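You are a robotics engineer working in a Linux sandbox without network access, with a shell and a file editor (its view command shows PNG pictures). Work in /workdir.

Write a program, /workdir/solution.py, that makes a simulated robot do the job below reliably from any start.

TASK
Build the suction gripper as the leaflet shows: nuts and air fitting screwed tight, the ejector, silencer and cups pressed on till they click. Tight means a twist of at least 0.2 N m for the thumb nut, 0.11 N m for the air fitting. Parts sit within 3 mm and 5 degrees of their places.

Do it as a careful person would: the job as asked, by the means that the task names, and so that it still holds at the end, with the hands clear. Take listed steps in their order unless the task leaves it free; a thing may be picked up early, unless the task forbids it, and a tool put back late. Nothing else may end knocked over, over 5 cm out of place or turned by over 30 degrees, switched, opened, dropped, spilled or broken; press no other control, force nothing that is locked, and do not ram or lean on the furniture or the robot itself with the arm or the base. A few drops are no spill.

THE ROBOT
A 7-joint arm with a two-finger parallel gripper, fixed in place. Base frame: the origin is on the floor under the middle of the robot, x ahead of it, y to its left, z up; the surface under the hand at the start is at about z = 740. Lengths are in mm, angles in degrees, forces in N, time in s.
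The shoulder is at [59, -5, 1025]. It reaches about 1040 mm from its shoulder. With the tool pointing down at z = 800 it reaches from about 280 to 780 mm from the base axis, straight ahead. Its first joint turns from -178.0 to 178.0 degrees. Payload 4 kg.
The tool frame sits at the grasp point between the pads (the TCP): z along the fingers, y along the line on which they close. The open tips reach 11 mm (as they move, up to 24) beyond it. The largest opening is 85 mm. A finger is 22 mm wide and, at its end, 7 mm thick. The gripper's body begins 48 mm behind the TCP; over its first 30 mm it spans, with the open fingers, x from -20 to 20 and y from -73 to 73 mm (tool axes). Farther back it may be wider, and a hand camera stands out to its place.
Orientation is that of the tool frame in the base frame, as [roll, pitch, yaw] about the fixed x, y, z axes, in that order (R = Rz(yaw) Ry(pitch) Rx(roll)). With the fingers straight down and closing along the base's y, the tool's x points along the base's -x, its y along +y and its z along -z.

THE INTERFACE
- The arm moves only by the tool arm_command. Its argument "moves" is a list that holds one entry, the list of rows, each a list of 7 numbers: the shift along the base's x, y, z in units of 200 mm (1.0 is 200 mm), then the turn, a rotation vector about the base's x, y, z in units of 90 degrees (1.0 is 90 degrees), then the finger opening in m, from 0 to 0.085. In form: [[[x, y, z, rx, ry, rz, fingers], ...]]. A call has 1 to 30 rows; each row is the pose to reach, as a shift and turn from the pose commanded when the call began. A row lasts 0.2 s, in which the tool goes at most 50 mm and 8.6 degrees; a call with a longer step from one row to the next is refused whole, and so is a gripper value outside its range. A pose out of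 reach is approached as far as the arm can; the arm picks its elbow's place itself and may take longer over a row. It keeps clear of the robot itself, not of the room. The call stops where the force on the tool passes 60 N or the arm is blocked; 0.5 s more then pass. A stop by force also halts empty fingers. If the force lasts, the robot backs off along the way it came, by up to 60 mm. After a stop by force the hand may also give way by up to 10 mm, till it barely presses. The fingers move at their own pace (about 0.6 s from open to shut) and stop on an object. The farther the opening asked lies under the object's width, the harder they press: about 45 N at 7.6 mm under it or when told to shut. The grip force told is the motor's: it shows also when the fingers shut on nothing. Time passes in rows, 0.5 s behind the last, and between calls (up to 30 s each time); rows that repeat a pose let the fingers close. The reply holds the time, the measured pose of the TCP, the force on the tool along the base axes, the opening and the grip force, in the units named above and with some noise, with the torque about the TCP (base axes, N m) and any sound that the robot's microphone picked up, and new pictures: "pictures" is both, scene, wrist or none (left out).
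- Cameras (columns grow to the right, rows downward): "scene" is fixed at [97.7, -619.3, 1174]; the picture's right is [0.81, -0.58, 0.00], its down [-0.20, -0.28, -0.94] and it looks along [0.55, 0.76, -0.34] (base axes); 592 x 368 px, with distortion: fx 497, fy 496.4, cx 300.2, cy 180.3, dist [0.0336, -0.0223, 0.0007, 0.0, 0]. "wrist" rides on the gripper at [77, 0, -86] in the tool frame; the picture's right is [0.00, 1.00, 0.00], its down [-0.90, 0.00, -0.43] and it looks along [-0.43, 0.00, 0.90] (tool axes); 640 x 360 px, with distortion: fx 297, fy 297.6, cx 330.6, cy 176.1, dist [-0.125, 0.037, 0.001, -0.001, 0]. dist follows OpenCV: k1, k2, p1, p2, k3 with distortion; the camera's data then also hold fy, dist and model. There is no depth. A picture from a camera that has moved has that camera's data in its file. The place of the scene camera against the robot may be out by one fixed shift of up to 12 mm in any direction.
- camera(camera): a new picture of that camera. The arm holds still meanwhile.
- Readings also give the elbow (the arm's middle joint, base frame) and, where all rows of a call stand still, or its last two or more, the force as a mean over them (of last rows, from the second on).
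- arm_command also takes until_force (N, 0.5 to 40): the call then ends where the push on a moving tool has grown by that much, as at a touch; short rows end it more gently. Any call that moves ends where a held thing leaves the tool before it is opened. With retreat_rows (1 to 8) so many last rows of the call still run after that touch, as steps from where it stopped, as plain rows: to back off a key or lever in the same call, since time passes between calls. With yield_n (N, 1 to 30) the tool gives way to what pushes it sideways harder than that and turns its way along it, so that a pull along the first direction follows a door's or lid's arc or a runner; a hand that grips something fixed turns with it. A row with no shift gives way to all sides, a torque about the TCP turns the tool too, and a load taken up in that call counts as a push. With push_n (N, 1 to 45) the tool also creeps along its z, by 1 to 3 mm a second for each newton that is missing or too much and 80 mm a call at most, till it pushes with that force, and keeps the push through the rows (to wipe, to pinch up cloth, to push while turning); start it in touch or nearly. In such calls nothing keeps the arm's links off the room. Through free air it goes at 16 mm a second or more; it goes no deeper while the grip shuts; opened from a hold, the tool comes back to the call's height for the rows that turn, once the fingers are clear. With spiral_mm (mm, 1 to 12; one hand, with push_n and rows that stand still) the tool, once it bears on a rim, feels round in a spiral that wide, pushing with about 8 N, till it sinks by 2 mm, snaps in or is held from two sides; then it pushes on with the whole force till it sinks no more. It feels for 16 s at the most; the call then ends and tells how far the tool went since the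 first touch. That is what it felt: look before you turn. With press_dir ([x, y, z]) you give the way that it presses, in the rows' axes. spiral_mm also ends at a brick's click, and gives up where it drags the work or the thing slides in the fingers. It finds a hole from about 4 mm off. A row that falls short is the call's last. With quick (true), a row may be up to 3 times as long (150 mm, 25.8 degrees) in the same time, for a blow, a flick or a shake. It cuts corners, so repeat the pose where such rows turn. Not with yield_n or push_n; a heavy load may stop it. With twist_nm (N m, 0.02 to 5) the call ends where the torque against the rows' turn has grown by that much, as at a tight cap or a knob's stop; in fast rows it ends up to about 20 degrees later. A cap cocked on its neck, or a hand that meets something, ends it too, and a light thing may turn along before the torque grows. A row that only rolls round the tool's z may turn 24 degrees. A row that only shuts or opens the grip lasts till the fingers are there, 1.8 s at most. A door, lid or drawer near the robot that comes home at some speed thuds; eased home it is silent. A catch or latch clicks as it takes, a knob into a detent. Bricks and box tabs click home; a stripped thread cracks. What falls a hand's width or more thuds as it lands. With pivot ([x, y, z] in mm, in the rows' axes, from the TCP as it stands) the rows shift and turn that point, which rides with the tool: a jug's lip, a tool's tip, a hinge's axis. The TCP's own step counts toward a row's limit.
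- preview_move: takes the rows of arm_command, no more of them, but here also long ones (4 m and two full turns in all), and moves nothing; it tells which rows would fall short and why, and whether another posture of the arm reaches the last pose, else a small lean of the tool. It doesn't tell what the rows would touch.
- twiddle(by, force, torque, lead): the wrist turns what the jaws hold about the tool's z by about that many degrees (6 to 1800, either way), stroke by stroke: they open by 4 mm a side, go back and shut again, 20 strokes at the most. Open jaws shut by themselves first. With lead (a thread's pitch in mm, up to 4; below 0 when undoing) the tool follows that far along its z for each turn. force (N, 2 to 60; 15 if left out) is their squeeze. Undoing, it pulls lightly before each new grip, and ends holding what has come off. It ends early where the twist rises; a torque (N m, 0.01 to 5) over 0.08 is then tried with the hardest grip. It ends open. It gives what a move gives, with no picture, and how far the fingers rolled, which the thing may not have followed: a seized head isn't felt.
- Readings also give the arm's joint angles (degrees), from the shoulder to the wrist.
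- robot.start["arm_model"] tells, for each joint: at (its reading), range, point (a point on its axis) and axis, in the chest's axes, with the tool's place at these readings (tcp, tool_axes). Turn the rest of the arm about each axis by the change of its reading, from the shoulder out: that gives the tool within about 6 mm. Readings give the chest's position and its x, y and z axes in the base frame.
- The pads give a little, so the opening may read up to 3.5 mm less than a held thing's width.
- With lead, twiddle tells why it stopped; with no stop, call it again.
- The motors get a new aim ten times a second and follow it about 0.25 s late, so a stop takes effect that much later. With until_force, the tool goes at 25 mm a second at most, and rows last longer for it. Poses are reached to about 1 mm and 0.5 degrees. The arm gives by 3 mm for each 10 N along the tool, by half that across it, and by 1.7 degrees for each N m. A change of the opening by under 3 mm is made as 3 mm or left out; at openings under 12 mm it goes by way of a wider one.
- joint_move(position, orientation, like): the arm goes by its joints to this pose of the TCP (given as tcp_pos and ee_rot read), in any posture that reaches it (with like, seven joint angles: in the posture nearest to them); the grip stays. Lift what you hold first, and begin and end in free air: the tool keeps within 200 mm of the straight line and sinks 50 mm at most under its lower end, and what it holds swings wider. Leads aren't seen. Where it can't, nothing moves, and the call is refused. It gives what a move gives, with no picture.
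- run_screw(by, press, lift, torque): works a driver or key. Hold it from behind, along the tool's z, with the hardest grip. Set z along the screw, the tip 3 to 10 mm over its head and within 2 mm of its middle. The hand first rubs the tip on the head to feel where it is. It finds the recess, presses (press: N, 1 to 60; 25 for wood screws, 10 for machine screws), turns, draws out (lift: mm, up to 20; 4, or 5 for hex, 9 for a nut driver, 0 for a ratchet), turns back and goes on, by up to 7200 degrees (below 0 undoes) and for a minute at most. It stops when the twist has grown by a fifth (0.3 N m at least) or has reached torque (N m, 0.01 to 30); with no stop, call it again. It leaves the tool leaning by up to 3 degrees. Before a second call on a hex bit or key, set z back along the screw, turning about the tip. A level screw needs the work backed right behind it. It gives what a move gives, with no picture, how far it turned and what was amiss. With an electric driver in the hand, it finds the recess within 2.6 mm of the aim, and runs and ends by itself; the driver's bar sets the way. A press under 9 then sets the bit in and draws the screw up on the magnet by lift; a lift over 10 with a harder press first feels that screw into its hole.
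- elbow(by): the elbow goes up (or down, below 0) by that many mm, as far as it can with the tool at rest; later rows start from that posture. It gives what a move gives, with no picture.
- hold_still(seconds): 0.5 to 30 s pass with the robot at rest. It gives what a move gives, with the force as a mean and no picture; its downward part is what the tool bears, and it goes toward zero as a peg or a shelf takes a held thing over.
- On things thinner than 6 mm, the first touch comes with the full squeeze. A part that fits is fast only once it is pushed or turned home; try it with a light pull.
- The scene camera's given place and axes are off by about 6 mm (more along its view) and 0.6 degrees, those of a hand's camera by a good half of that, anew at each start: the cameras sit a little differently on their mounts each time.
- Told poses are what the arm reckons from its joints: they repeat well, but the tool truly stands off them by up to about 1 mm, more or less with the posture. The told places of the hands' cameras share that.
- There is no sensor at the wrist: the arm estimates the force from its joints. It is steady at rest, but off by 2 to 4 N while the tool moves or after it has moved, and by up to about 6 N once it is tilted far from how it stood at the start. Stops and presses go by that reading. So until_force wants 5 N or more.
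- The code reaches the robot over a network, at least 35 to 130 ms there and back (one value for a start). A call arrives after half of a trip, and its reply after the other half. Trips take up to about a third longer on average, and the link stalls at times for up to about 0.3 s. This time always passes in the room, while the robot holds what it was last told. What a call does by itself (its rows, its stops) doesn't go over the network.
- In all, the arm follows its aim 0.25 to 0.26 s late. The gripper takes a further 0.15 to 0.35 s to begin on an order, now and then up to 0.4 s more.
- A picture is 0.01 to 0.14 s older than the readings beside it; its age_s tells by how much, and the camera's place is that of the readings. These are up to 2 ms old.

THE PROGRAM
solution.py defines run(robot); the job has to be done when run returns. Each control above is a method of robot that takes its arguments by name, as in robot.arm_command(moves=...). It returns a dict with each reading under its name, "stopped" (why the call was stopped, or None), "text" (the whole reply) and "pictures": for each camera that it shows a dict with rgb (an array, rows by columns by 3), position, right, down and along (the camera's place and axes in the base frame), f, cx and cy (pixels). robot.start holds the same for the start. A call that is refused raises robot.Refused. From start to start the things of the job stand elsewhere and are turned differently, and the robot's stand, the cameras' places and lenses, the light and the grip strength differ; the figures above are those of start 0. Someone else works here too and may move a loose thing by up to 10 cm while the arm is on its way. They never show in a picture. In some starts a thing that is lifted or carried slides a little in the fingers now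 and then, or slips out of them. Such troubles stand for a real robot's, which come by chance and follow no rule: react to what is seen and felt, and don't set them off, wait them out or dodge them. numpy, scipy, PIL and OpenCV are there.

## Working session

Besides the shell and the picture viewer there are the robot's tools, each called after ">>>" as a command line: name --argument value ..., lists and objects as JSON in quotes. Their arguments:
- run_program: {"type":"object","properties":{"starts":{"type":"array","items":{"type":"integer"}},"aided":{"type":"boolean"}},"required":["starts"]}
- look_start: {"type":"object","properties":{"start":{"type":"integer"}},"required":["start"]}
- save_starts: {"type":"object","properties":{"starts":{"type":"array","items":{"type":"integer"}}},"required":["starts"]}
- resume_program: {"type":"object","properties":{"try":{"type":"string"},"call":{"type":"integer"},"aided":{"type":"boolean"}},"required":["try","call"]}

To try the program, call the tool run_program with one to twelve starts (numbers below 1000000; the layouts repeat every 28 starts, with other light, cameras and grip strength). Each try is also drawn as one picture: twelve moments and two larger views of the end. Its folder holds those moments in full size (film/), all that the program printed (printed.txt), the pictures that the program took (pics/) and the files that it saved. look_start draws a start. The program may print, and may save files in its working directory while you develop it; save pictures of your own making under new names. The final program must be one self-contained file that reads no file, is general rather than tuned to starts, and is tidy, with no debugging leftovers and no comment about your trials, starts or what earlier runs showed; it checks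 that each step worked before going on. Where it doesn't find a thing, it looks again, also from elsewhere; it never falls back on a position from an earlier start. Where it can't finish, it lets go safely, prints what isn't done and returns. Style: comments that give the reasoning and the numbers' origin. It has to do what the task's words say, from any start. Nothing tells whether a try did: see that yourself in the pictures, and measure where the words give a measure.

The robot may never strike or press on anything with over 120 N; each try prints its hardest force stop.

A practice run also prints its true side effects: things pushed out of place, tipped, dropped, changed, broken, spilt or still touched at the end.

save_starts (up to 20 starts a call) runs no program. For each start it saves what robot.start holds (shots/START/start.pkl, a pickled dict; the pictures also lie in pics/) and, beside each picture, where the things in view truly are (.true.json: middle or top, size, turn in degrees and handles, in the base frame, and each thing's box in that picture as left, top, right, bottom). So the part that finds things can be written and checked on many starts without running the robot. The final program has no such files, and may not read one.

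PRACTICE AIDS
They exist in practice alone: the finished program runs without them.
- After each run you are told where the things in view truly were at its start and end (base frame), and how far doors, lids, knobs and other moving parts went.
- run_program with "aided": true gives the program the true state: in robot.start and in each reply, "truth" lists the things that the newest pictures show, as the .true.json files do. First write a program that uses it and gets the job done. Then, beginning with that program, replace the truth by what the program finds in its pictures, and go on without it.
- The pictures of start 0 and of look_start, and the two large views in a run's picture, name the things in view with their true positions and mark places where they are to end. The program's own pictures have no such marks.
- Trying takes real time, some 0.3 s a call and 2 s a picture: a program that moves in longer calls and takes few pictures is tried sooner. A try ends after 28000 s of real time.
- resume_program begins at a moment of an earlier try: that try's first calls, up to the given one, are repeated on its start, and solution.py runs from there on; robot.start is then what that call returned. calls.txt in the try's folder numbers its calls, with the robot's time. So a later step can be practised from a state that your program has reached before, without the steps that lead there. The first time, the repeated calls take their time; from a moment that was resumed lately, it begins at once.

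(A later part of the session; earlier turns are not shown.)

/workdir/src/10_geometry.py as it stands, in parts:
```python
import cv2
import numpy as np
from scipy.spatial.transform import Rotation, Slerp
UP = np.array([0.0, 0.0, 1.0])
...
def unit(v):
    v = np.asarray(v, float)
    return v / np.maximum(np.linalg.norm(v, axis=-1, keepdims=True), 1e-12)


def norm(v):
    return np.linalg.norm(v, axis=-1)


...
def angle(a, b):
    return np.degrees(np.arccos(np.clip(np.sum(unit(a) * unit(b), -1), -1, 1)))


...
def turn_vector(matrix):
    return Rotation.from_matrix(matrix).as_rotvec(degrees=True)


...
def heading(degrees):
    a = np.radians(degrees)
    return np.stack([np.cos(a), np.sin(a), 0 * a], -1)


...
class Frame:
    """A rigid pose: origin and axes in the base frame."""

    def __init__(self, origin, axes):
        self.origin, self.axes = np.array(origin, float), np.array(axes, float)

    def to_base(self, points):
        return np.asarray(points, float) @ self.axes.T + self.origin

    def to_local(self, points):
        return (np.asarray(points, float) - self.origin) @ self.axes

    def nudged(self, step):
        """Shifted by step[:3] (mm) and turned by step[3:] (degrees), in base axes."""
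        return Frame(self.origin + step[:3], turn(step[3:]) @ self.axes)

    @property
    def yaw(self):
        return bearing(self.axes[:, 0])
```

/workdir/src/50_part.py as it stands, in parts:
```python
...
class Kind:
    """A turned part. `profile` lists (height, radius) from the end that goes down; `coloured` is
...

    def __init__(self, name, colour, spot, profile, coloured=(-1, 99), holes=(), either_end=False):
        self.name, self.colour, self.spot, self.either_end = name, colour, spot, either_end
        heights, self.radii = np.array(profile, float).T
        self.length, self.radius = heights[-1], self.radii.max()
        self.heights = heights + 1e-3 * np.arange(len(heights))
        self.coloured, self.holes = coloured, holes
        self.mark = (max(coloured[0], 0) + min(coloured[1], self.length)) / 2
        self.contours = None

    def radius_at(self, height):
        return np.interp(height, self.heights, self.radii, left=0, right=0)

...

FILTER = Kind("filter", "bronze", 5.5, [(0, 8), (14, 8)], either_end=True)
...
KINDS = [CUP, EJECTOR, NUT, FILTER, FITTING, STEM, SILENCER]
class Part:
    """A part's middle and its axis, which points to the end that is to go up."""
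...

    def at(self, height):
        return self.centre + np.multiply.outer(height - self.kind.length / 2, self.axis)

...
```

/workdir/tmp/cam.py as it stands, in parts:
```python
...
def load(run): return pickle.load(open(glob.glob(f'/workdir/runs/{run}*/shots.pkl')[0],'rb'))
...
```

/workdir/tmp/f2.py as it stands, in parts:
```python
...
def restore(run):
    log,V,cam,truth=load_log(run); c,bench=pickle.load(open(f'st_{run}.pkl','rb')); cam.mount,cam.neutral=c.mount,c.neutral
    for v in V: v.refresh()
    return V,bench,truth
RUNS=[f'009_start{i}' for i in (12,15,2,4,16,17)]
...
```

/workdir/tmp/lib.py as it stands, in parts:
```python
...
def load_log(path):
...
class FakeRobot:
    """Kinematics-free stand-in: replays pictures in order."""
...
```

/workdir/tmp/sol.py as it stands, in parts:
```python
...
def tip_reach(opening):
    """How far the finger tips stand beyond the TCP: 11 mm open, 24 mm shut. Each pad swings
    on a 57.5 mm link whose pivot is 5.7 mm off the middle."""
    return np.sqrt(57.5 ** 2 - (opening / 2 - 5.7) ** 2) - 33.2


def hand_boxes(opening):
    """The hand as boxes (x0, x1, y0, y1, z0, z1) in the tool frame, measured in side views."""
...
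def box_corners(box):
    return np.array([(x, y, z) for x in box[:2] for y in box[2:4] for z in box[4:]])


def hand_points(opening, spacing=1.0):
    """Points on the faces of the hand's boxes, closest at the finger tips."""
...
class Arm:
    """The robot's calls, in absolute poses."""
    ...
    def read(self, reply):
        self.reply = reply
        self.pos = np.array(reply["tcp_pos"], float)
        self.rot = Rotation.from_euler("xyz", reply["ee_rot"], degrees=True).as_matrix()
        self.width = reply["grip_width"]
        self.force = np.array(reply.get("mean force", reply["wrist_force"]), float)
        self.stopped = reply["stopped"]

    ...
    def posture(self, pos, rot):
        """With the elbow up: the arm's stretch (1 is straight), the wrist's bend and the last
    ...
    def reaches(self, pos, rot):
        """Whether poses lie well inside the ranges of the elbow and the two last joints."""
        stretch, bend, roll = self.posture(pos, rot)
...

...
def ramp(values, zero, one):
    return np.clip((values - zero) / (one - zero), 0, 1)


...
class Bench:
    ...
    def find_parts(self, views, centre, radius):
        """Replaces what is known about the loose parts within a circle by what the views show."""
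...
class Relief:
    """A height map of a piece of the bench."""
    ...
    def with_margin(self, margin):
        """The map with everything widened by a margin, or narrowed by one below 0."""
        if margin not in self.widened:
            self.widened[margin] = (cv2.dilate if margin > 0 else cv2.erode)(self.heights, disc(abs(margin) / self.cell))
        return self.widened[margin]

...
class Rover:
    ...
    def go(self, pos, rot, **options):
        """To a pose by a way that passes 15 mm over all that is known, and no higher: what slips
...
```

```bash
cd /workdir && ls runs/009_start2 runs/009_start2/pics | head -14; head -c 600 runs/009_start2/calls.txt; df -h /workdir | tail -1
cat > src/65_plan.py <<'EOF'


# ---------------------------------------------------------------- choosing grasps

# What a grasp is for: to fit the part, to stand it up on the board, or to lay it there so that
# the next grasp can stand it up.
FIT, STAND, LAY = 0, 1, 2


class Grasp:
    """A pose of the hand, with the width of what it takes and the opening it comes with."""

    def __init__(self, pos, rot, width, opening, cost, purpose=FIT, drop=0.0):
        self.pos, self.rot, self.width, self.opening = pos, rot, width, opening
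        self.cost, self.purpose, self.drop = cost, purpose, drop


def ways_in(rot):
    """The steepest direction along which open fingers slide past what is between them."""
    return unit(UP - rot[..., 2:, 1] * rot[..., 1])


def doubt_of(points):
    """The clearance that points of the hand keep from the ground: the hand's shape is known
    best at the tips."""
    return np.interp(points[:, 2], [-50, 5], [5, 1.2])


class Room:
    """Rates poses of the hand near a place by the room round it and by the arm's reach."""

    # Cost by the margin (mm) that is kept from the sides of known things, and from the larger
    # things' guessed shape, which the hand may feel its way into if there is no other way.
    KNOWN = {0: 7, 1.5: 4, 3: 2, 6: 0.7, 12: 0}
    GUESSED = {-30: 16, -16: 11, -6: 6, 3: 2, 12: 0}

    def __init__(self, arm, bench, centre, half=(260, 260), cell=1.0, leave_out=None):
        self.arm = arm
        parts = [part for part in bench.loose + bench.fitted if part is not leave_out]
        slabs = [slab for slab in (bench.board, bench.manifold, bench.plate) if slab is not leave_out]
        self.known = Relief(bench, centre, half, cell, parts, slabs)
        self.guessed = Relief(bench, centre, np.add(half, 100), 3, [], [], clutter=True)

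    def reach_cost(self, pos, rot):
        stretch, bend, roll = self.arm.posture(pos, rot)
        cost = 3 * ramp(stretch, 0.92, 0.98) + 3 * ramp(stretch, 0.42, 0.345) + 2 * ramp(np.abs(roll), 110, 158)
        return np.where(self.arm.reaches(pos, rot) & self.arm.reaches(pos + 30 * ways_in(rot), rot), cost, np.inf)

    def room_cost(self, pos, rot, points):
        """For poses of a hand that has these points, on the last 20 mm of its way in."""
        cost = np.zeros(len(pos))
        tips = np.flatnonzero(points[:, 2] > points[:, 2].max() - 5)
        for first in range(0, len(pos), 200000 // len(points)):
            batch = slice(first, first + 200000 // len(points))
            placed = pos[batch, None] + points @ rot[batch].transpose(0, 2, 1) - doubt_of(points)[:, None] * UP
            placed = np.hstack([placed] + [placed[:, tips] + back * ways_in(rot[batch])[:, None] for back in (8, 20)])
            for relief, prices, worst in ((self.known, self.KNOWN, np.inf), (self.guessed, self.GUESSED, 25)):
                cells, price = relief.cells(placed), np.full(len(placed), worst, float)
                for margin in prices:
                    price[(relief.with_margin(margin)[cells] < placed[..., 2]).all(1)] = prices[margin]
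                cost[batch] += price
        return cost

    def cost(self, pos, rot, width, opening):
        """The whole cost of poses at which the fingers move between two openings."""
        cost = self.reach_cost(pos, rot)
        fine = np.isfinite(cost)
        shut = hand_points(width)
        cost[fine] += self.room_cost(pos[fine], rot[fine], np.vstack([hand_points(opening), shut[shut[:, 2] > 10]]))
        return cost


@cache
def holds_for(kind):
    """Ways in which a part can sit between the pads, its axis slanting in their plane: the axis
    and the middle in tool axes, the width, the cost, the purpose and the drop at letting go."""
    slant, x, z = (grid.ravel() for grid in np.meshgrid(
        np.arange(-140, 141, 10), np.arange(-30, 31, 2), np.arange(-30, 31, 2)))
    axes = np.column_stack([np.sin(np.radians(slant)), 0 * x, -np.cos(np.radians(slant))])
    heights = np.arange(0.25, kind.length, 0.5)
    radii = kind.radius_at(heights)
    line = np.column_stack([x, z])[:, None] + (heights - kind.length / 2)[:, None] * axes[:, None, ::2]
    outside = np.maximum(np.abs(line[..., 0]) - 11, line[..., 1])     # of the pad; z counts from its tip
    radius = np.max(radii * (outside < 1.5), 1)
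    touching = (outside < -1) & (radii > radius[:, None] - kind.give)
    contact = 0.5 * touching.sum(1)
    good = contact >= 4
    axes, radius, contact, touching = axes[good], radius[good], contact[good], touching[good]
    widths = 2 * np.round(radius * 2) / 2
    centres = np.column_stack([x[good], 0 * radius, z[good] + tip_reach(widths)])
    off_middle = np.abs(np.sum(touching * (heights - kind.length / 2), 1) / touching.sum(1))
    cost = 5 * ramp(contact, 13, 4) + 0.06 * off_middle + 2 * ramp(np.min(np.where(touching, outside[good], 0), 1), -6, -1)
    # How far the hand would reach below the part when that stands on the board, or lies on it.
    sides = np.cross(axes, [0, 1, 0]) * -np.sign(axes[:, :1] + 1e-9)
    below = np.zeros((2, len(axes)))
    for width in np.unique(widths):
        corners = np.vstack([box_corners(box) for box in hand_boxes(width)])
        for row, (up, depth) in enumerate(((axes, kind.length / 2), (sides, kind.radius))):
            lowest = np.min(up @ corners.T - 1.5 * doubt_of(corners), 1) - np.sum(up * centres, 1)
            below[row, widths == width] = np.maximum(-lowest - depth, 0)[widths == width]
    stands = below[0] <= kind.may_drop
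    drops = np.where(stands, below[0], below[1])
    cost += np.where(stands, 12 + 1.5 * (1 - axes[:, 2] ** 2), 24) + 0.4 * drops
    good = stands | (below[1] <= 3)
    return [column[good] for column in (axes, centres, widths, cost, np.where(stands, STAND, LAY), drops)]


def turns_that_align(tool_axes, axis, closing):
    """Orientations of the tool that bring axes in its xz plane onto `axis`, its y onto `closing`."""
    y = np.broadcast_to([0.0, 1.0, 0.0], tool_axes.shape)
    there = np.stack(np.broadcast_arrays(axis, closing, np.cross(axis, closing)), -1)
    return there @ np.stack([tool_axes, y, np.cross(tool_axes, y)], -2)


def plan_grasp(room, part, failed):
    """The cheapest grasp of a loose part, keeping away from those that failed."""
    kind = part.kind
    axes, centres, widths, costs, purposes, drops = holds_for(kind)
    if part.stands:
        for rank, height in enumerate(kind.grips):
            width = 2 * kind.radius_at(np.arange(height, kind.length, 0.25)).max()
            centre = [0, 0, tip_reach(width) + height - kind.length / 2]
            axes, centres = np.vstack([axes, -UP]), np.vstack([centres, centre])
            widths, costs = np.append(widths, width), np.append(costs, 0.7 * rank)
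            purposes, drops = np.append(purposes, FIT), np.append(drops, 0)
    level = unit(np.cross(part.axis, UP + 1e-6))
    closings = heading(np.arange(0, 360, 15)) @ np.array([level, np.cross(part.axis, level), UP])
    closings = closings[np.abs(closings[:, 2]) < 0.72]
    slants, slant_of = np.unique(np.round(axes, 6), axis=0, return_inverse=True)
    turns = turns_that_align(slants[:, None], part.axis, closings)
    holds, ways = np.nonzero(turns[slant_of.ravel(), :, 2, 2] < -0.45)
    rot = turns[slant_of.ravel()[holds], ways]
    pos = part.centre - np.einsum("nij,nj->ni", rot, centres[holds])
    base = costs[holds] + 3 * np.abs(rot[:, 2, 1]) + 1.5 * (1 - rot[:, 2, 2] ** 2)
    for grasp in failed:
        base += 10 * ((angle(rot[..., 2], grasp.rot[:, 2]) < 12) & (np.abs(rot[..., 1] @ grasp.rot[:, 1]) > 0.95)
                      & (norm(pos - grasp.pos) < 25))
    best, reach = None, room.reach_cost(pos, rot)
    for width in np.unique(widths):
        for gap, price in ((13, 0), (7, 2)):
            # The tips alone sort out most; of each orientation the best three are then rated in full.
            picks = np.flatnonzero((widths[holds] == width) & (base + reach + price < (best.cost if best else np.inf)))
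            tips = np.vstack([box_corners(box)[1::2] for box in (*hand_boxes(width + gap)[[0, 6]], *hand_boxes(width)[[0, 6]])])
            rough = base[picks] + room.room_cost(pos[picks], rot[picks], tips)
            family = (slant_of.ravel()[holds[picks]] * 24 + ways[picks])[np.isfinite(rough)]
            picks, rough = picks[np.isfinite(rough)], rough[np.isfinite(rough)]
            order = np.lexsort((rough, family))
            picks = picks[order[np.arange(len(order)) - np.searchsorted(family[order], family[order]) < 3]]
            total = base[picks] + price + room.cost(pos[picks], rot[picks], width, width + gap)
            if len(picks) and total.min() < (best.cost if best else np.inf):
                k = picks[total.argmin()]
                best = Grasp(pos[k], rot[k], width, width + gap, total.min(), purposes[holds[k]], drops[holds[k]])
    return best


def plan_put_down(arm, bench, held, grasp):
    """The hand's pose that stands or lays a held part on a free spot of the board."""
    board = bench.board.frame
    room = Room(arm, bench, board.origin, (380, 520), 2.0)
    flat = np.abs(room.known.heights - board.origin[2]) < 1.5
    space = 2 * cv2.distanceTransform(flat.astype(np.uint8), cv2.DIST_L2, 5)
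    spots = room.known.grid[::9, ::9].reshape(-1, 3) + 10 * UP
    reach = norm((spots - arm.shoulder)[:, :2])
    price = (8 * ramp(space[::9, ::9].ravel(), 65, 15) + 0.005 * norm(spots - arm.pos)
             + 5 * ramp(reach, 620, 700) + 3 * ramp(reach, 420, 320) + 99 * (space[::9, ::9].ravel() < held.kind.radius + 5))
    best = np.argsort(price)[:60]
    closings = heading(np.arange(0, 360, 15))
    if grasp.purpose == STAND:
        rot, height = turns_that_align(held.axis, UP, closings), held.kind.length / 2
    else:
        rot, height = turns_that_align(held.axis, np.cross(closings, UP) * np.sign(held.axis[0]), closings), held.kind.radius
    spot, way = np.repeat(best, len(rot)), np.tile(np.arange(len(rot)), len(best))
    pos = spots[spot] + (height + grasp.drop) * UP - rot[way] @ held.centre
    total = price[spot] + room.cost(pos, rot[way], grasp.width, grasp.width + 14) + 0.004 * norm(turn_vector(rot @ arm.rot.T))[way]
    k = total.argmin()
    return Grasp(pos[k], rot[way[k]], grasp.width, grasp.width + 14, total[k], grasp.purpose, grasp.drop)
EOF
python3 - <<'EOF'
s=open('/workdir/src/10_geometry.py').read()
s=s.replace("import cv2\n","from functools import cache\n\nimport cv2\n")
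open('/workdir/src/10_geometry.py','w').write(s)
s=open('/workdir/src/50_part.py').read()
s=s.replace('''spot, profile, coloured=(-1, 99), holes=(), either_end=False):
        self.name, self.colour, self.spot, self.either_end = name, colour, spot, either_end
''','''spot, profile, grips, coloured=(-1, 99), holes=(), either_end=False,
                 may_drop=0.0, give=0.5):
        self.name, self.colour, self.spot, self.either_end = name, colour, spot, either_end
        self.grips, self.may_drop, self.give = grips, may_drop, give
''')
i=s.index('FILTER = Kind'); j=s.index('KINDS = ')
s=s[:i]+'''FILTER = Kind("filter", "bronze", 5.5, [(0, 8), (14, 8)], grips=(6, 8), either_end=True, may_drop=6)
STEM = Kind("stem", "gold", 3, [(0, 8.5), (9, 8.5), (9, 11.8), (12, 11.8), (12, 6.2), (47, 6.2), (49, 4), (58, 4)],
            grips=(24, 32), coloured=(49, 99))
NUT = Kind("thumb nut", "gold", 9, [(0, 13.5), (14, 13.5)], grips=(3.5, 6), holes=[(0, 4), (14, 4)],
           either_end=True, may_drop=6)
FITTING = Kind("air fitting", "red", 4, [(0, 6), (7, 6), (7, 10.7), (28, 10.7), (28, 9), (32, 9)], grips=(18,),
               coloured=(28.2, 99))
EJECTOR = Kind("ejector", "green", 11, [(0, 9), (22, 9), (22, 10.8), (47, 10.8), (47, 6), (55, 6)], grips=(34,))
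SILENCER = Kind("silencer", "white", 9, [(0, 11.5), (27, 11.5), (30, 9)], grips=(12, 17), holes=[(0, 6.5)], may_drop=1)
CUP = Kind("cup", "blue", 11, [(0, 8.8), (9, 8.8), (11.5, 13.3), (14.5, 13.3), (16.7, 10), (19, 14.4), (22, 14.4),
                               (24, 10.5), (30, 16)], grips=(12, 17), give=3.0)
'''+s[j:]
s=s.replace('''    def at(self, height):
        return self.centre + np.multiply''','''    @property
    def stands(self):
        return self.axis[2] > 0.99999

    def to_base(self, frame):
        return Part(self.kind, frame.to_base(self.centre), frame.axes @ self.axis, self.score)

    def to_local(self, frame):
        return Part(self.kind, frame.to_local(self.centre), self.axis @ frame.axes, self.score)

    def at(self, height):
        return self.centre + np.multiply''')
open('/workdir/src/50_part.py','w').write(s)
EOF
cat > tmp/g1.py <<'EOF'
from f2 import *
for k in KINDS:
    t=time.time(); H=holds_for(k); st=H[4]==STAND; print(k.name,len(H[0]),st.sum(),np.unique(H[2]),np.degrees(np.arctan2(H[0][st,0],-H[0][st,2]))[[0,-1]],round(time.time()-t,1))
for run in RUNS:
    V,bench,truth=restore(run); log=load_log(run)[0]; arm=Arm(FakeRobot(log))
    if not os.path.exists(f'lo_{run}.pkl'):
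        bench.find_parts([v for v in V if v.tag=='survey'],bench.board.frame.origin,600); pickle.dump([(p.kind.name,p.centre,p.axis) for p in bench.loose],open(f'lo_{run}.pkl','wb'))
    bench.loose=[Part([k for k in KINDS if k.name==n][0],c,a) for n,c,a in pickle.load(open(f'lo_{run}.pkl','rb'))]
    out=[]; T=0
    for p in list(bench.loose):
        t=time.time(); g=plan_grasp(Room(arm,bench,p.centre,leave_out=p),p,[]); T=max(T,time.time()-t)
        if g is None: out.append(f'NONE {p.kind.name} {p.centre}'); continue
        if g.purpose==FIT and g.cost<4: continue
        s=f"{p.kind.name[:4]} t{angle(p.axis,UP):.0f} P{g.purpose} c{g.cost:.0f} lean{angle(g.rot[:,2],-UP):.0f} d{g.drop:.0f}"
        if g.purpose!=FIT:
            arm.pos,arm.rot=g.pos,g.rot; L=bench.loose; bench.loose=[q for q in L if q is not p]; t=time.time(); d=plan_put_down(arm,bench,p.to_local(Frame(g.pos,g.rot)),g); bench.loose=L
            s+=f" ->c{d.cost:.0f} lean{angle(d.rot[:,2],-UP):.0f}"; T2=time.time()-t
        out.append(s)
    print(run,round(T,1),round(T2,1),' | '.join(out))
EOF
cd tmp; time python3 g1.py
```

```text
runs/009_start2:
calls.txt
film
film.png
log.pkl
log.txt
pics
printed.txt
solution.py

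runs/009_start2/pics:
000_scene.json
000_scene.png
000_wrist.json
1 4.8 s arm_command
2 6.2 s arm_command
3 8.4 s arm_command
4 13.4 s arm_command
5 17.9 s arm_command
6 22.4 s arm_command
7 27.1 s arm_command
8 29.1 s arm_command
9 31.2 s arm_command
10 33.2 s arm_command
11 34.8 s arm_command
12 36.8 s arm_command
13 38.9 s arm_command
14 40.9 s arm_command
15 42.7 s arm_command
16 44.8 s arm_command
17 46.8 s arm_command
18 48.9 s arm_command
19 69.4 s arm_command
20 71.3 s arm_command
21 73.2 s arm_command
22 75.0 s arm_command
23 76.8 s arm_command
24 78.3 s arm_command
25 80.6 s arm_command
26 82.4 s arm_command
27 84.2 s arm_command
28 86.7 s arm_comm/dev/vda        252G  2.1G   80G   3% /
cup 3104 1011 [18. 20. 22. 27. 28. 29. 31. 32.] [ 60. -40.] 0.1
ejector 5214 3216 [12. 18. 22.] [ 60. -60.] 0.2
thumb nut 2052 580 [27.] [ 40. -40.] 0.0
filter 1258 580 [16.] [ 40. -40.] 0.0
air fitting 2519 1203 [12. 21.] [ 50. -50.] 0.1
stem 4151 2907 [ 8.  9. 12. 17.] [ 60. -60.] 0.1
silencer 2997 1206 [23.] [ 70. -50.] 0.1
009_start12 1.0 0.2 ejec t89 P1 c24 lean24 d0 ->c5 lean70 | filt t20 P1 c15 lean40 d1 ->c2 lean20 | filt t0 P1 c15 lean10 d0 ->c2 lean10 | filt t0 P0 c10 lean0 d0 | air  t85 P2 c33 lean16 d0 ->cinf lean180 | sile t100 P2 c25 lean20 d0 ->cinf lean170
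009_start15 0.9 0.3 cup t172 P2 c28 lean48 d2 ->cinf lean130 | ejec t101 P1 c18 lean34 d0 ->c4 lean70 | thum t0 P1 c14 lean30 d0 ->c3 lean30 | filt t0 P1 c14 lean30 d0 ->c3 lean30 | filt t84 P1 c17 lean24 d4 ->c6 lean60 | air  t90 P1 c14 lean30 d0 ->c3 lean60 | stem t0 P1 c13 lean30 d0 ->c3 lean30 | sile t85 P1 c13 lean25 d0 ->c2 lean60
009_start2 0.8 0.3 ejec t86 P1 c16 lean22 d0 ->c3 lean70 | filt t55 P1 c15 lean5 d1 ->c4 lean60 | filt t0 P1 c16 lean10 d0 ->c1 lean10 | air  t89 P1 c14 lean29 d0 ->c2 lean60 | stem t100 P1 c14 lean40 d0 ->c4 lean60 | sile t90 P1 c14 lean30 d0 ->c2 lean60 | sile t91 P1 c44 lean34 d0 ->c4 lean60
009_start4 0.9 0.3 cup t0 P1 c13 lean20 d0 ->c3 lean20 | ejec t87 P1 c21 lean16 d0 ->c4 lean80 | filt t0 P0 c5 lean0 d0 | filt t0 P1 c16 lean20 d0 ->c2 lean20 | air  t90 P1 c22 lean20 d0 ->c5 lean70 | stem t0 P1 c13 lean30 d0 ->c3 lean30 | stem t0 P1 c12 lean20 d0 ->c3 lean20 | sile t91 P2 c26 lean17 d0 ->cinf lean170 | sile t112 P1 c17 lean54 d0 ->c5 lean60
009_start16 0.8 0.2 ejec t88 P1 c22 lean18 d0 ->c6 lean70 | thum t53 P1 c15 lean23 d1 ->c1 lean30 | filt t0 P0 c4 lean0 d0 | filt t0 P0 c4 lean0 d0 | air  t88 P1 c19 lean31 d0 ->c5 lean60 | stem t0 P1 c12 lean20 d0 ->c1 lean20 | stem t0 P1 c12 lean20 d0 ->c1 lean20 | sile t91 P2 c24 lean29 d0 ->cinf lean150
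009_start17 0.9 0.3 ejec t91 P2 c40 lean17 d0 ->cinf lean170 | thum t0 P0 c7 lean0 d0 | filt t84 P2 c30 lean46 d0 ->cinf lean140 | filt t0 P0 c7 lean0 d0 | air  t91 P1 c14 lean31 d0 ->c4 lean60 | stem t172 P2 c25 lean32 d0 ->cinf lean130 | sile t91 P1 c31 lean34 d0 ->c5 lean60
real	2m56.700s
user	2m56.499s
sys	0m0.563s
```

```bash
cd /workdir; wc -l src/*.py exp/*.py; cat build.sh
```

```text
   92 src/10_geometry.py
  166 src/20_hand.py
  127 src/30_view.py
  149 src/40_slab.py
  247 src/50_part.py
  102 src/60_bench.py
  176 src/65_plan.py
  108 src/70_eyes.py
   60 exp/base.py
   46 exp/base2.py
   27 exp/e1.py
   38 exp/e2.py
   46 exp/e3.py
   42 exp/e4.py
   24 exp/e5.py
 1450 total
#!/bin/sh
# build.sh [extra files]: solution.py = src/*.py + extras
cd /workdir && cat src/*.py "$@" > solution.py && python3 -m py_compile solution.py && wc -l solution.py
```

```bash
cd /workdir; cat src/10_geometry.py src/20_hand.py
```

```text
from functools import cache

import cv2
import numpy as np
from scipy.spatial.transform import Rotation, Slerp

UP = np.array([0.0, 0.0, 1.0])


# ---------------------------------------------------------------- geometry

def unit(v):
    v = np.asarray(v, float)
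    return v / np.maximum(np.linalg.norm(v, axis=-1, keepdims=True), 1e-12)


def norm(v):
    return np.linalg.norm(v, axis=-1)


def wrap(degrees):
    return (degrees + 180.0) % 360.0 - 180.0


def angle(a, b):
    return np.degrees(np.arccos(np.clip(np.sum(unit(a) * unit(b), -1), -1, 1)))


def turn(rotvec):
    """Rotation matrix of a rotation vector in degrees."""
    return Rotation.from_rotvec(rotvec, degrees=True).as_matrix()


def turn_vector(matrix):
    return Rotation.from_matrix(matrix).as_rotvec(degrees=True)


def yawed(degrees):
    return turn(np.multiply.outer(degrees, UP))


def heading(degrees):
    a = np.radians(degrees)
    return np.stack([np.cos(a), np.sin(a), 0 * a], -1)


def bearing(v):
    return np.degrees(np.arctan2(v[..., 1], v[..., 0]))


def shortest_turn(a, b):
    """Rotation vector that takes direction a to direction b."""
    return unit(np.cross(a, b)) * angle(a, b)[..., None]


def basis(axis):
    """Two unit vectors across an axis."""
    helper = np.where(np.abs(axis[..., 2:3]) < 0.7, UP, [1.0, 0.0, 0.0])
    first = unit(np.cross(helper, axis))
    return first, np.cross(axis, first)


def hand_down(yaw, lean=0.0):
    """Fingers down with the camera towards `yaw`; a lean swings the fingers that way."""
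    return yawed(yaw) @ turn([0.0, -lean, 0.0]) @ np.diag([1.0, -1.0, -1.0])


def lean_and_yaw(rot):
    """Splits a tool orientation into a lean (rotation vector) of an upright hand and its yaw."""
    lean = shortest_turn(-UP, rot[:, 2])
    return lean, bearing(turn(-lean) @ rot[:, 0])


class Frame:
    """A rigid pose: origin and axes in the base frame."""

    def __init__(self, origin, axes):
        self.origin, self.axes = np.array(origin, float), np.array(axes, float)

    def to_base(self, points):
        return np.asarray(points, float) @ self.axes.T + self.origin

    def to_local(self, points):
        return (np.asarray(points, float) - self.origin) @ self.axes

    def nudged(self, step):
        """Shifted by step[:3] (mm) and turned by step[3:] (degrees), in base axes."""
        return Frame(self.origin + step[:3], turn(step[3:]) @ self.axes)

    @property
    def yaw(self):
        return bearing(self.axes[:, 0])


# ---------------------------------------------------------------- the hand and the arm

def tip_reach(opening):
    """How far the finger tips stand beyond the TCP: 11 mm open, 24 mm shut. Each pad swings
    on a 57.5 mm link whose pivot is 5.7 mm off the middle."""
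    return np.sqrt(57.5 ** 2 - (opening / 2 - 5.7) ** 2) - 33.2


def hand_boxes(opening):
    """The hand as boxes (x0, x1, y0, y1, z0, z1) in the tool frame, measured in side views."""
    h, t = opening / 2, tip_reach(opening)
    knuckle = max(h + 33, 66)
    finger = [(-11, 11, h, h + 7.5, t - 38, t),                      # pad
              (-10, 10, h + 7, h + 13, t - 38, t - 12),              # its backing
              (-14, 14, h + 2, h + 21, t - 46, t - 37),              # finger joint
              (-15, 15, h + 2, h + 31, t - 58, t - 43),
              (-20, 20, h + 2, (h + 33 + knuckle) / 2, t - 76, t - 56),
              (-20, 20, 10, knuckle + 2, -100, t - 74)]              # links
    mirrored = [(x0, x1, -y1, -y0, z0, z1) for x0, x1, y0, y1, z0, z1 in finger]
    return np.array(finger + mirrored + [
        (-20, 20, -38, 38, -100, -48),                               # palm
        (-39, 39, -39, 39, -300, -94),                               # motor and wrist
        (-60, -36, -20, 20, -125, -76),                              # box opposite the camera
        (38, 102, -24, 24, -128, -88), (78, 100, -24, 24, -90, -80),  # camera and its bracket
        (36, 82, -45, 45, -178, -136)], float)                       # the arm's vision module


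def box_corners(box):
    return np.array([(x, y, z) for x in box[:2] for y in box[2:4] for z in box[4:]])


def hand_points(opening, spacing=1.0):
    """Points on the faces of the hand's boxes, closest at the finger tips."""
    points = []
    for box in hand_boxes(opening):
        gap = spacing * np.interp(tip_reach(opening) - box[5], [0, 100], [4, 11])
        lines = [np.linspace(a, b, int((b - a) / gap) + 2) for a, b in box.reshape(3, 2)]
        block = np.stack(np.meshgrid(*lines), -1).reshape(-1, 3)
        on_face = (block == box[::2]).any(1) | (block == box[1::2]).any(1)
        points.append(block[on_face & ((block[:, 2] > -180) | (block[:, 2] == box[4]))])
    return np.vstack(points)


class Arm:
    """The robot's calls, in absolute poses."""

    def __init__(self, robot):
        self.robot = robot
        self.read(robot.start)
        self.opening = min(85.0, self.width)
        model = robot.start["arm_model"]
        joints = np.array(model["point"]) + robot.start["chest position"]
        self.shoulder = np.array([joints[0, 0], joints[0, 1], joints[1, 2]])
        self.upper_arm = norm(joints[3] - joints[1])
        self.forearm = norm(joints[5] - joints[3])
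        self.hand = norm(self.pos - joints[5])

    def read(self, reply):
        self.reply = reply
        self.pos = np.array(reply["tcp_pos"], float)
        self.rot = Rotation.from_euler("xyz", reply["ee_rot"], degrees=True).as_matrix()
        self.width = reply["grip_width"]
        self.force = np.array(reply.get("mean force", reply["wrist_force"]), float)
        self.stopped = reply["stopped"]

    def call(self, control, **arguments):
        self.read(getattr(self.robot, control)(**arguments))
        return self.reply

    def posture(self, pos, rot):
        """With the elbow up: the arm's stretch (1 is straight), the wrist's bend and the last
        joint's angle. Takes arrays of poses."""
        reach = pos - self.hand * rot[..., 2] - self.shoulder
        stretch = norm(reach) / (self.upper_arm + self.forearm)
        along = unit(reach)
        span = np.minimum(stretch, 0.999)[..., None] * (self.upper_arm + self.forearm)
        run = (self.upper_arm ** 2 - self.forearm ** 2 + span ** 2) / (2 * span)
        rise = np.sqrt(np.maximum(self.upper_arm ** 2 - run ** 2, 0))
        forearm = unit((span - run) * along - rise * unit(UP - along[..., 2:] * along))
        hinge = np.cross(forearm, rot[..., 2])
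        side = np.where(np.sum(hinge * np.cross(UP, along), -1) < 0, -1.0, 1.0)
        hinge = hinge * side[..., None]
        roll = np.arctan2(np.sum(hinge * rot[..., 0], -1), -np.sum(hinge * rot[..., 1], -1))
        return stretch, side * angle(forearm, rot[..., 2]), np.degrees(roll)

    def reaches(self, pos, rot):
        """Whether poses lie well inside the ranges of the elbow and the two last joints."""
        stretch, bend, roll = self.posture(pos, rot)
        return (stretch < 0.988) & (stretch > 0.345) & (bend > 12) & (bend < 112) & (np.abs(roll) < 158)

    def follow(self, poses, rest=1, picture=False, **options):
        """Runs through the poses, one row each, and rests for some rows on the last one.
        Returns False where the robot stopped on the way."""
        poses = poses + [poses[-1]] * rest
        pos, rot = self.pos, self.rot
        while poses:
            rows = []
            while poses and len(rows) < 30 and norm(turn_vector(poses[0][1] @ rot.T)) < 165:
                last = poses.pop(0)
                rows.append([*(last[0] - pos) / 200, *turn_vector(last[1] @ rot.T) / 90,
                             self.opening / 1000])
            self.call("arm_command", moves=[np.array(rows).tolist()],
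                      pictures="wrist" if picture and not poses else "none", **options)
            if self.stopped:
                return False
            pos, rot = last
        return True

    def line(self, pos, rot=None, step=45.0, **options):
        """A straight move in rows of at most `step` mm and 8 degrees."""
        shift = np.asarray(pos, float) - self.pos
        twist = np.zeros(3) if rot is None else turn_vector(rot @ self.rot.T)
        count = max(1, int(np.ceil(max(norm(shift) / step, norm(twist) / 8))))
        return self.follow([(self.pos + shift * k / count, turn(twist * k / count) @ self.rot)
                            for k in range(1, count + 1)], **options)

    def route(self, end_pos, end_rot):
        """The level stretch of a way to a pose. It swings round the shoulder, so that the wrist
        never comes nearer than at the ends, and the hand turns the way that keeps the last joint
        inside its range."""
        ends = []
        for pos, rot in ((self.pos, self.rot), (end_pos, end_rot)):
            side = bearing(pos - self.shoulder)
            lean, yaw = lean_and_yaw(yawed(-side) @ rot)
            ends.append(np.array([side, norm((pos - self.shoulder)[:2]), pos[2], *lean, yaw]))
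        roll = self.reply["joint angles"][6]
        roll += wrap(self.posture(self.pos, self.rot)[2] - roll)
        wanted = self.posture(end_pos, end_rot)[2] - roll
        ends[1][6] = ends[0][6] + wanted + wrap(ends[1][6] - ends[0][6] - wanted)
        side, radius, height, *lean, yaw = np.linspace(*ends, 25).T
        pos = self.shoulder * [1, 1, 0] + radius[:, None] * heading(side) + height[:, None] * UP
        return pos, yawed(side) @ turn(np.column_stack(lean)) @ hand_down(yaw)

    def within_reach(self, pos, rot):
        """Poses drawn towards the shoulder or away from it as far as the elbow needs."""
        reach = pos - self.hand * rot[..., 2] - self.shoulder
        nearest, farthest = np.sqrt(np.maximum(
            (np.array([[0.345], [0.988]]) * (self.upper_arm + self.forearm)) ** 2 - reach[:, 2] ** 2, 0))
        level = reach * [1, 1, 0]
        return pos + unit(level) * (np.clip(norm(level), nearest, farthest) - norm(level))[:, None]

    def along(self, pos, rot, **options):
        """Runs along a line of poses in rows that are as long as allowed (50 mm, 8.6 degrees)."""
        pos, rot = np.vstack([self.pos, pos]), Rotation.from_matrix([self.rot, *rot])
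        rows = np.maximum(norm(np.diff(pos, axis=0)) / 42, np.degrees((rot[1:] * rot[:-1].inv()).magnitude()) / 8)
        time = np.concatenate([[0], np.cumsum(rows + 1e-6)])
        ticks = np.linspace(0, time[-1], int(time[-1]) + 2)[1:]
        places = np.column_stack([np.interp(ticks, time, p) for p in pos.T])
        return self.follow(list(zip(places, Slerp(time, rot)(ticks).as_matrix())), **options)

    def settle(self, pos, rot):
        """Poses are reached to about 1 mm; this takes out what is left."""
        for _ in range(4):
            if norm(pos - self.pos) < 0.15 and norm(turn_vector(rot @ self.rot.T)) < 0.2:
                break
            self.line(pos, rot, rest=2)

    def set_fingers(self, opening, **options):
        self.opening = opening
        return self.follow([(self.pos, self.rot)], rest=0, **options)

    @property
    def tool(self):
        return Frame(self.pos, self.rot)
```

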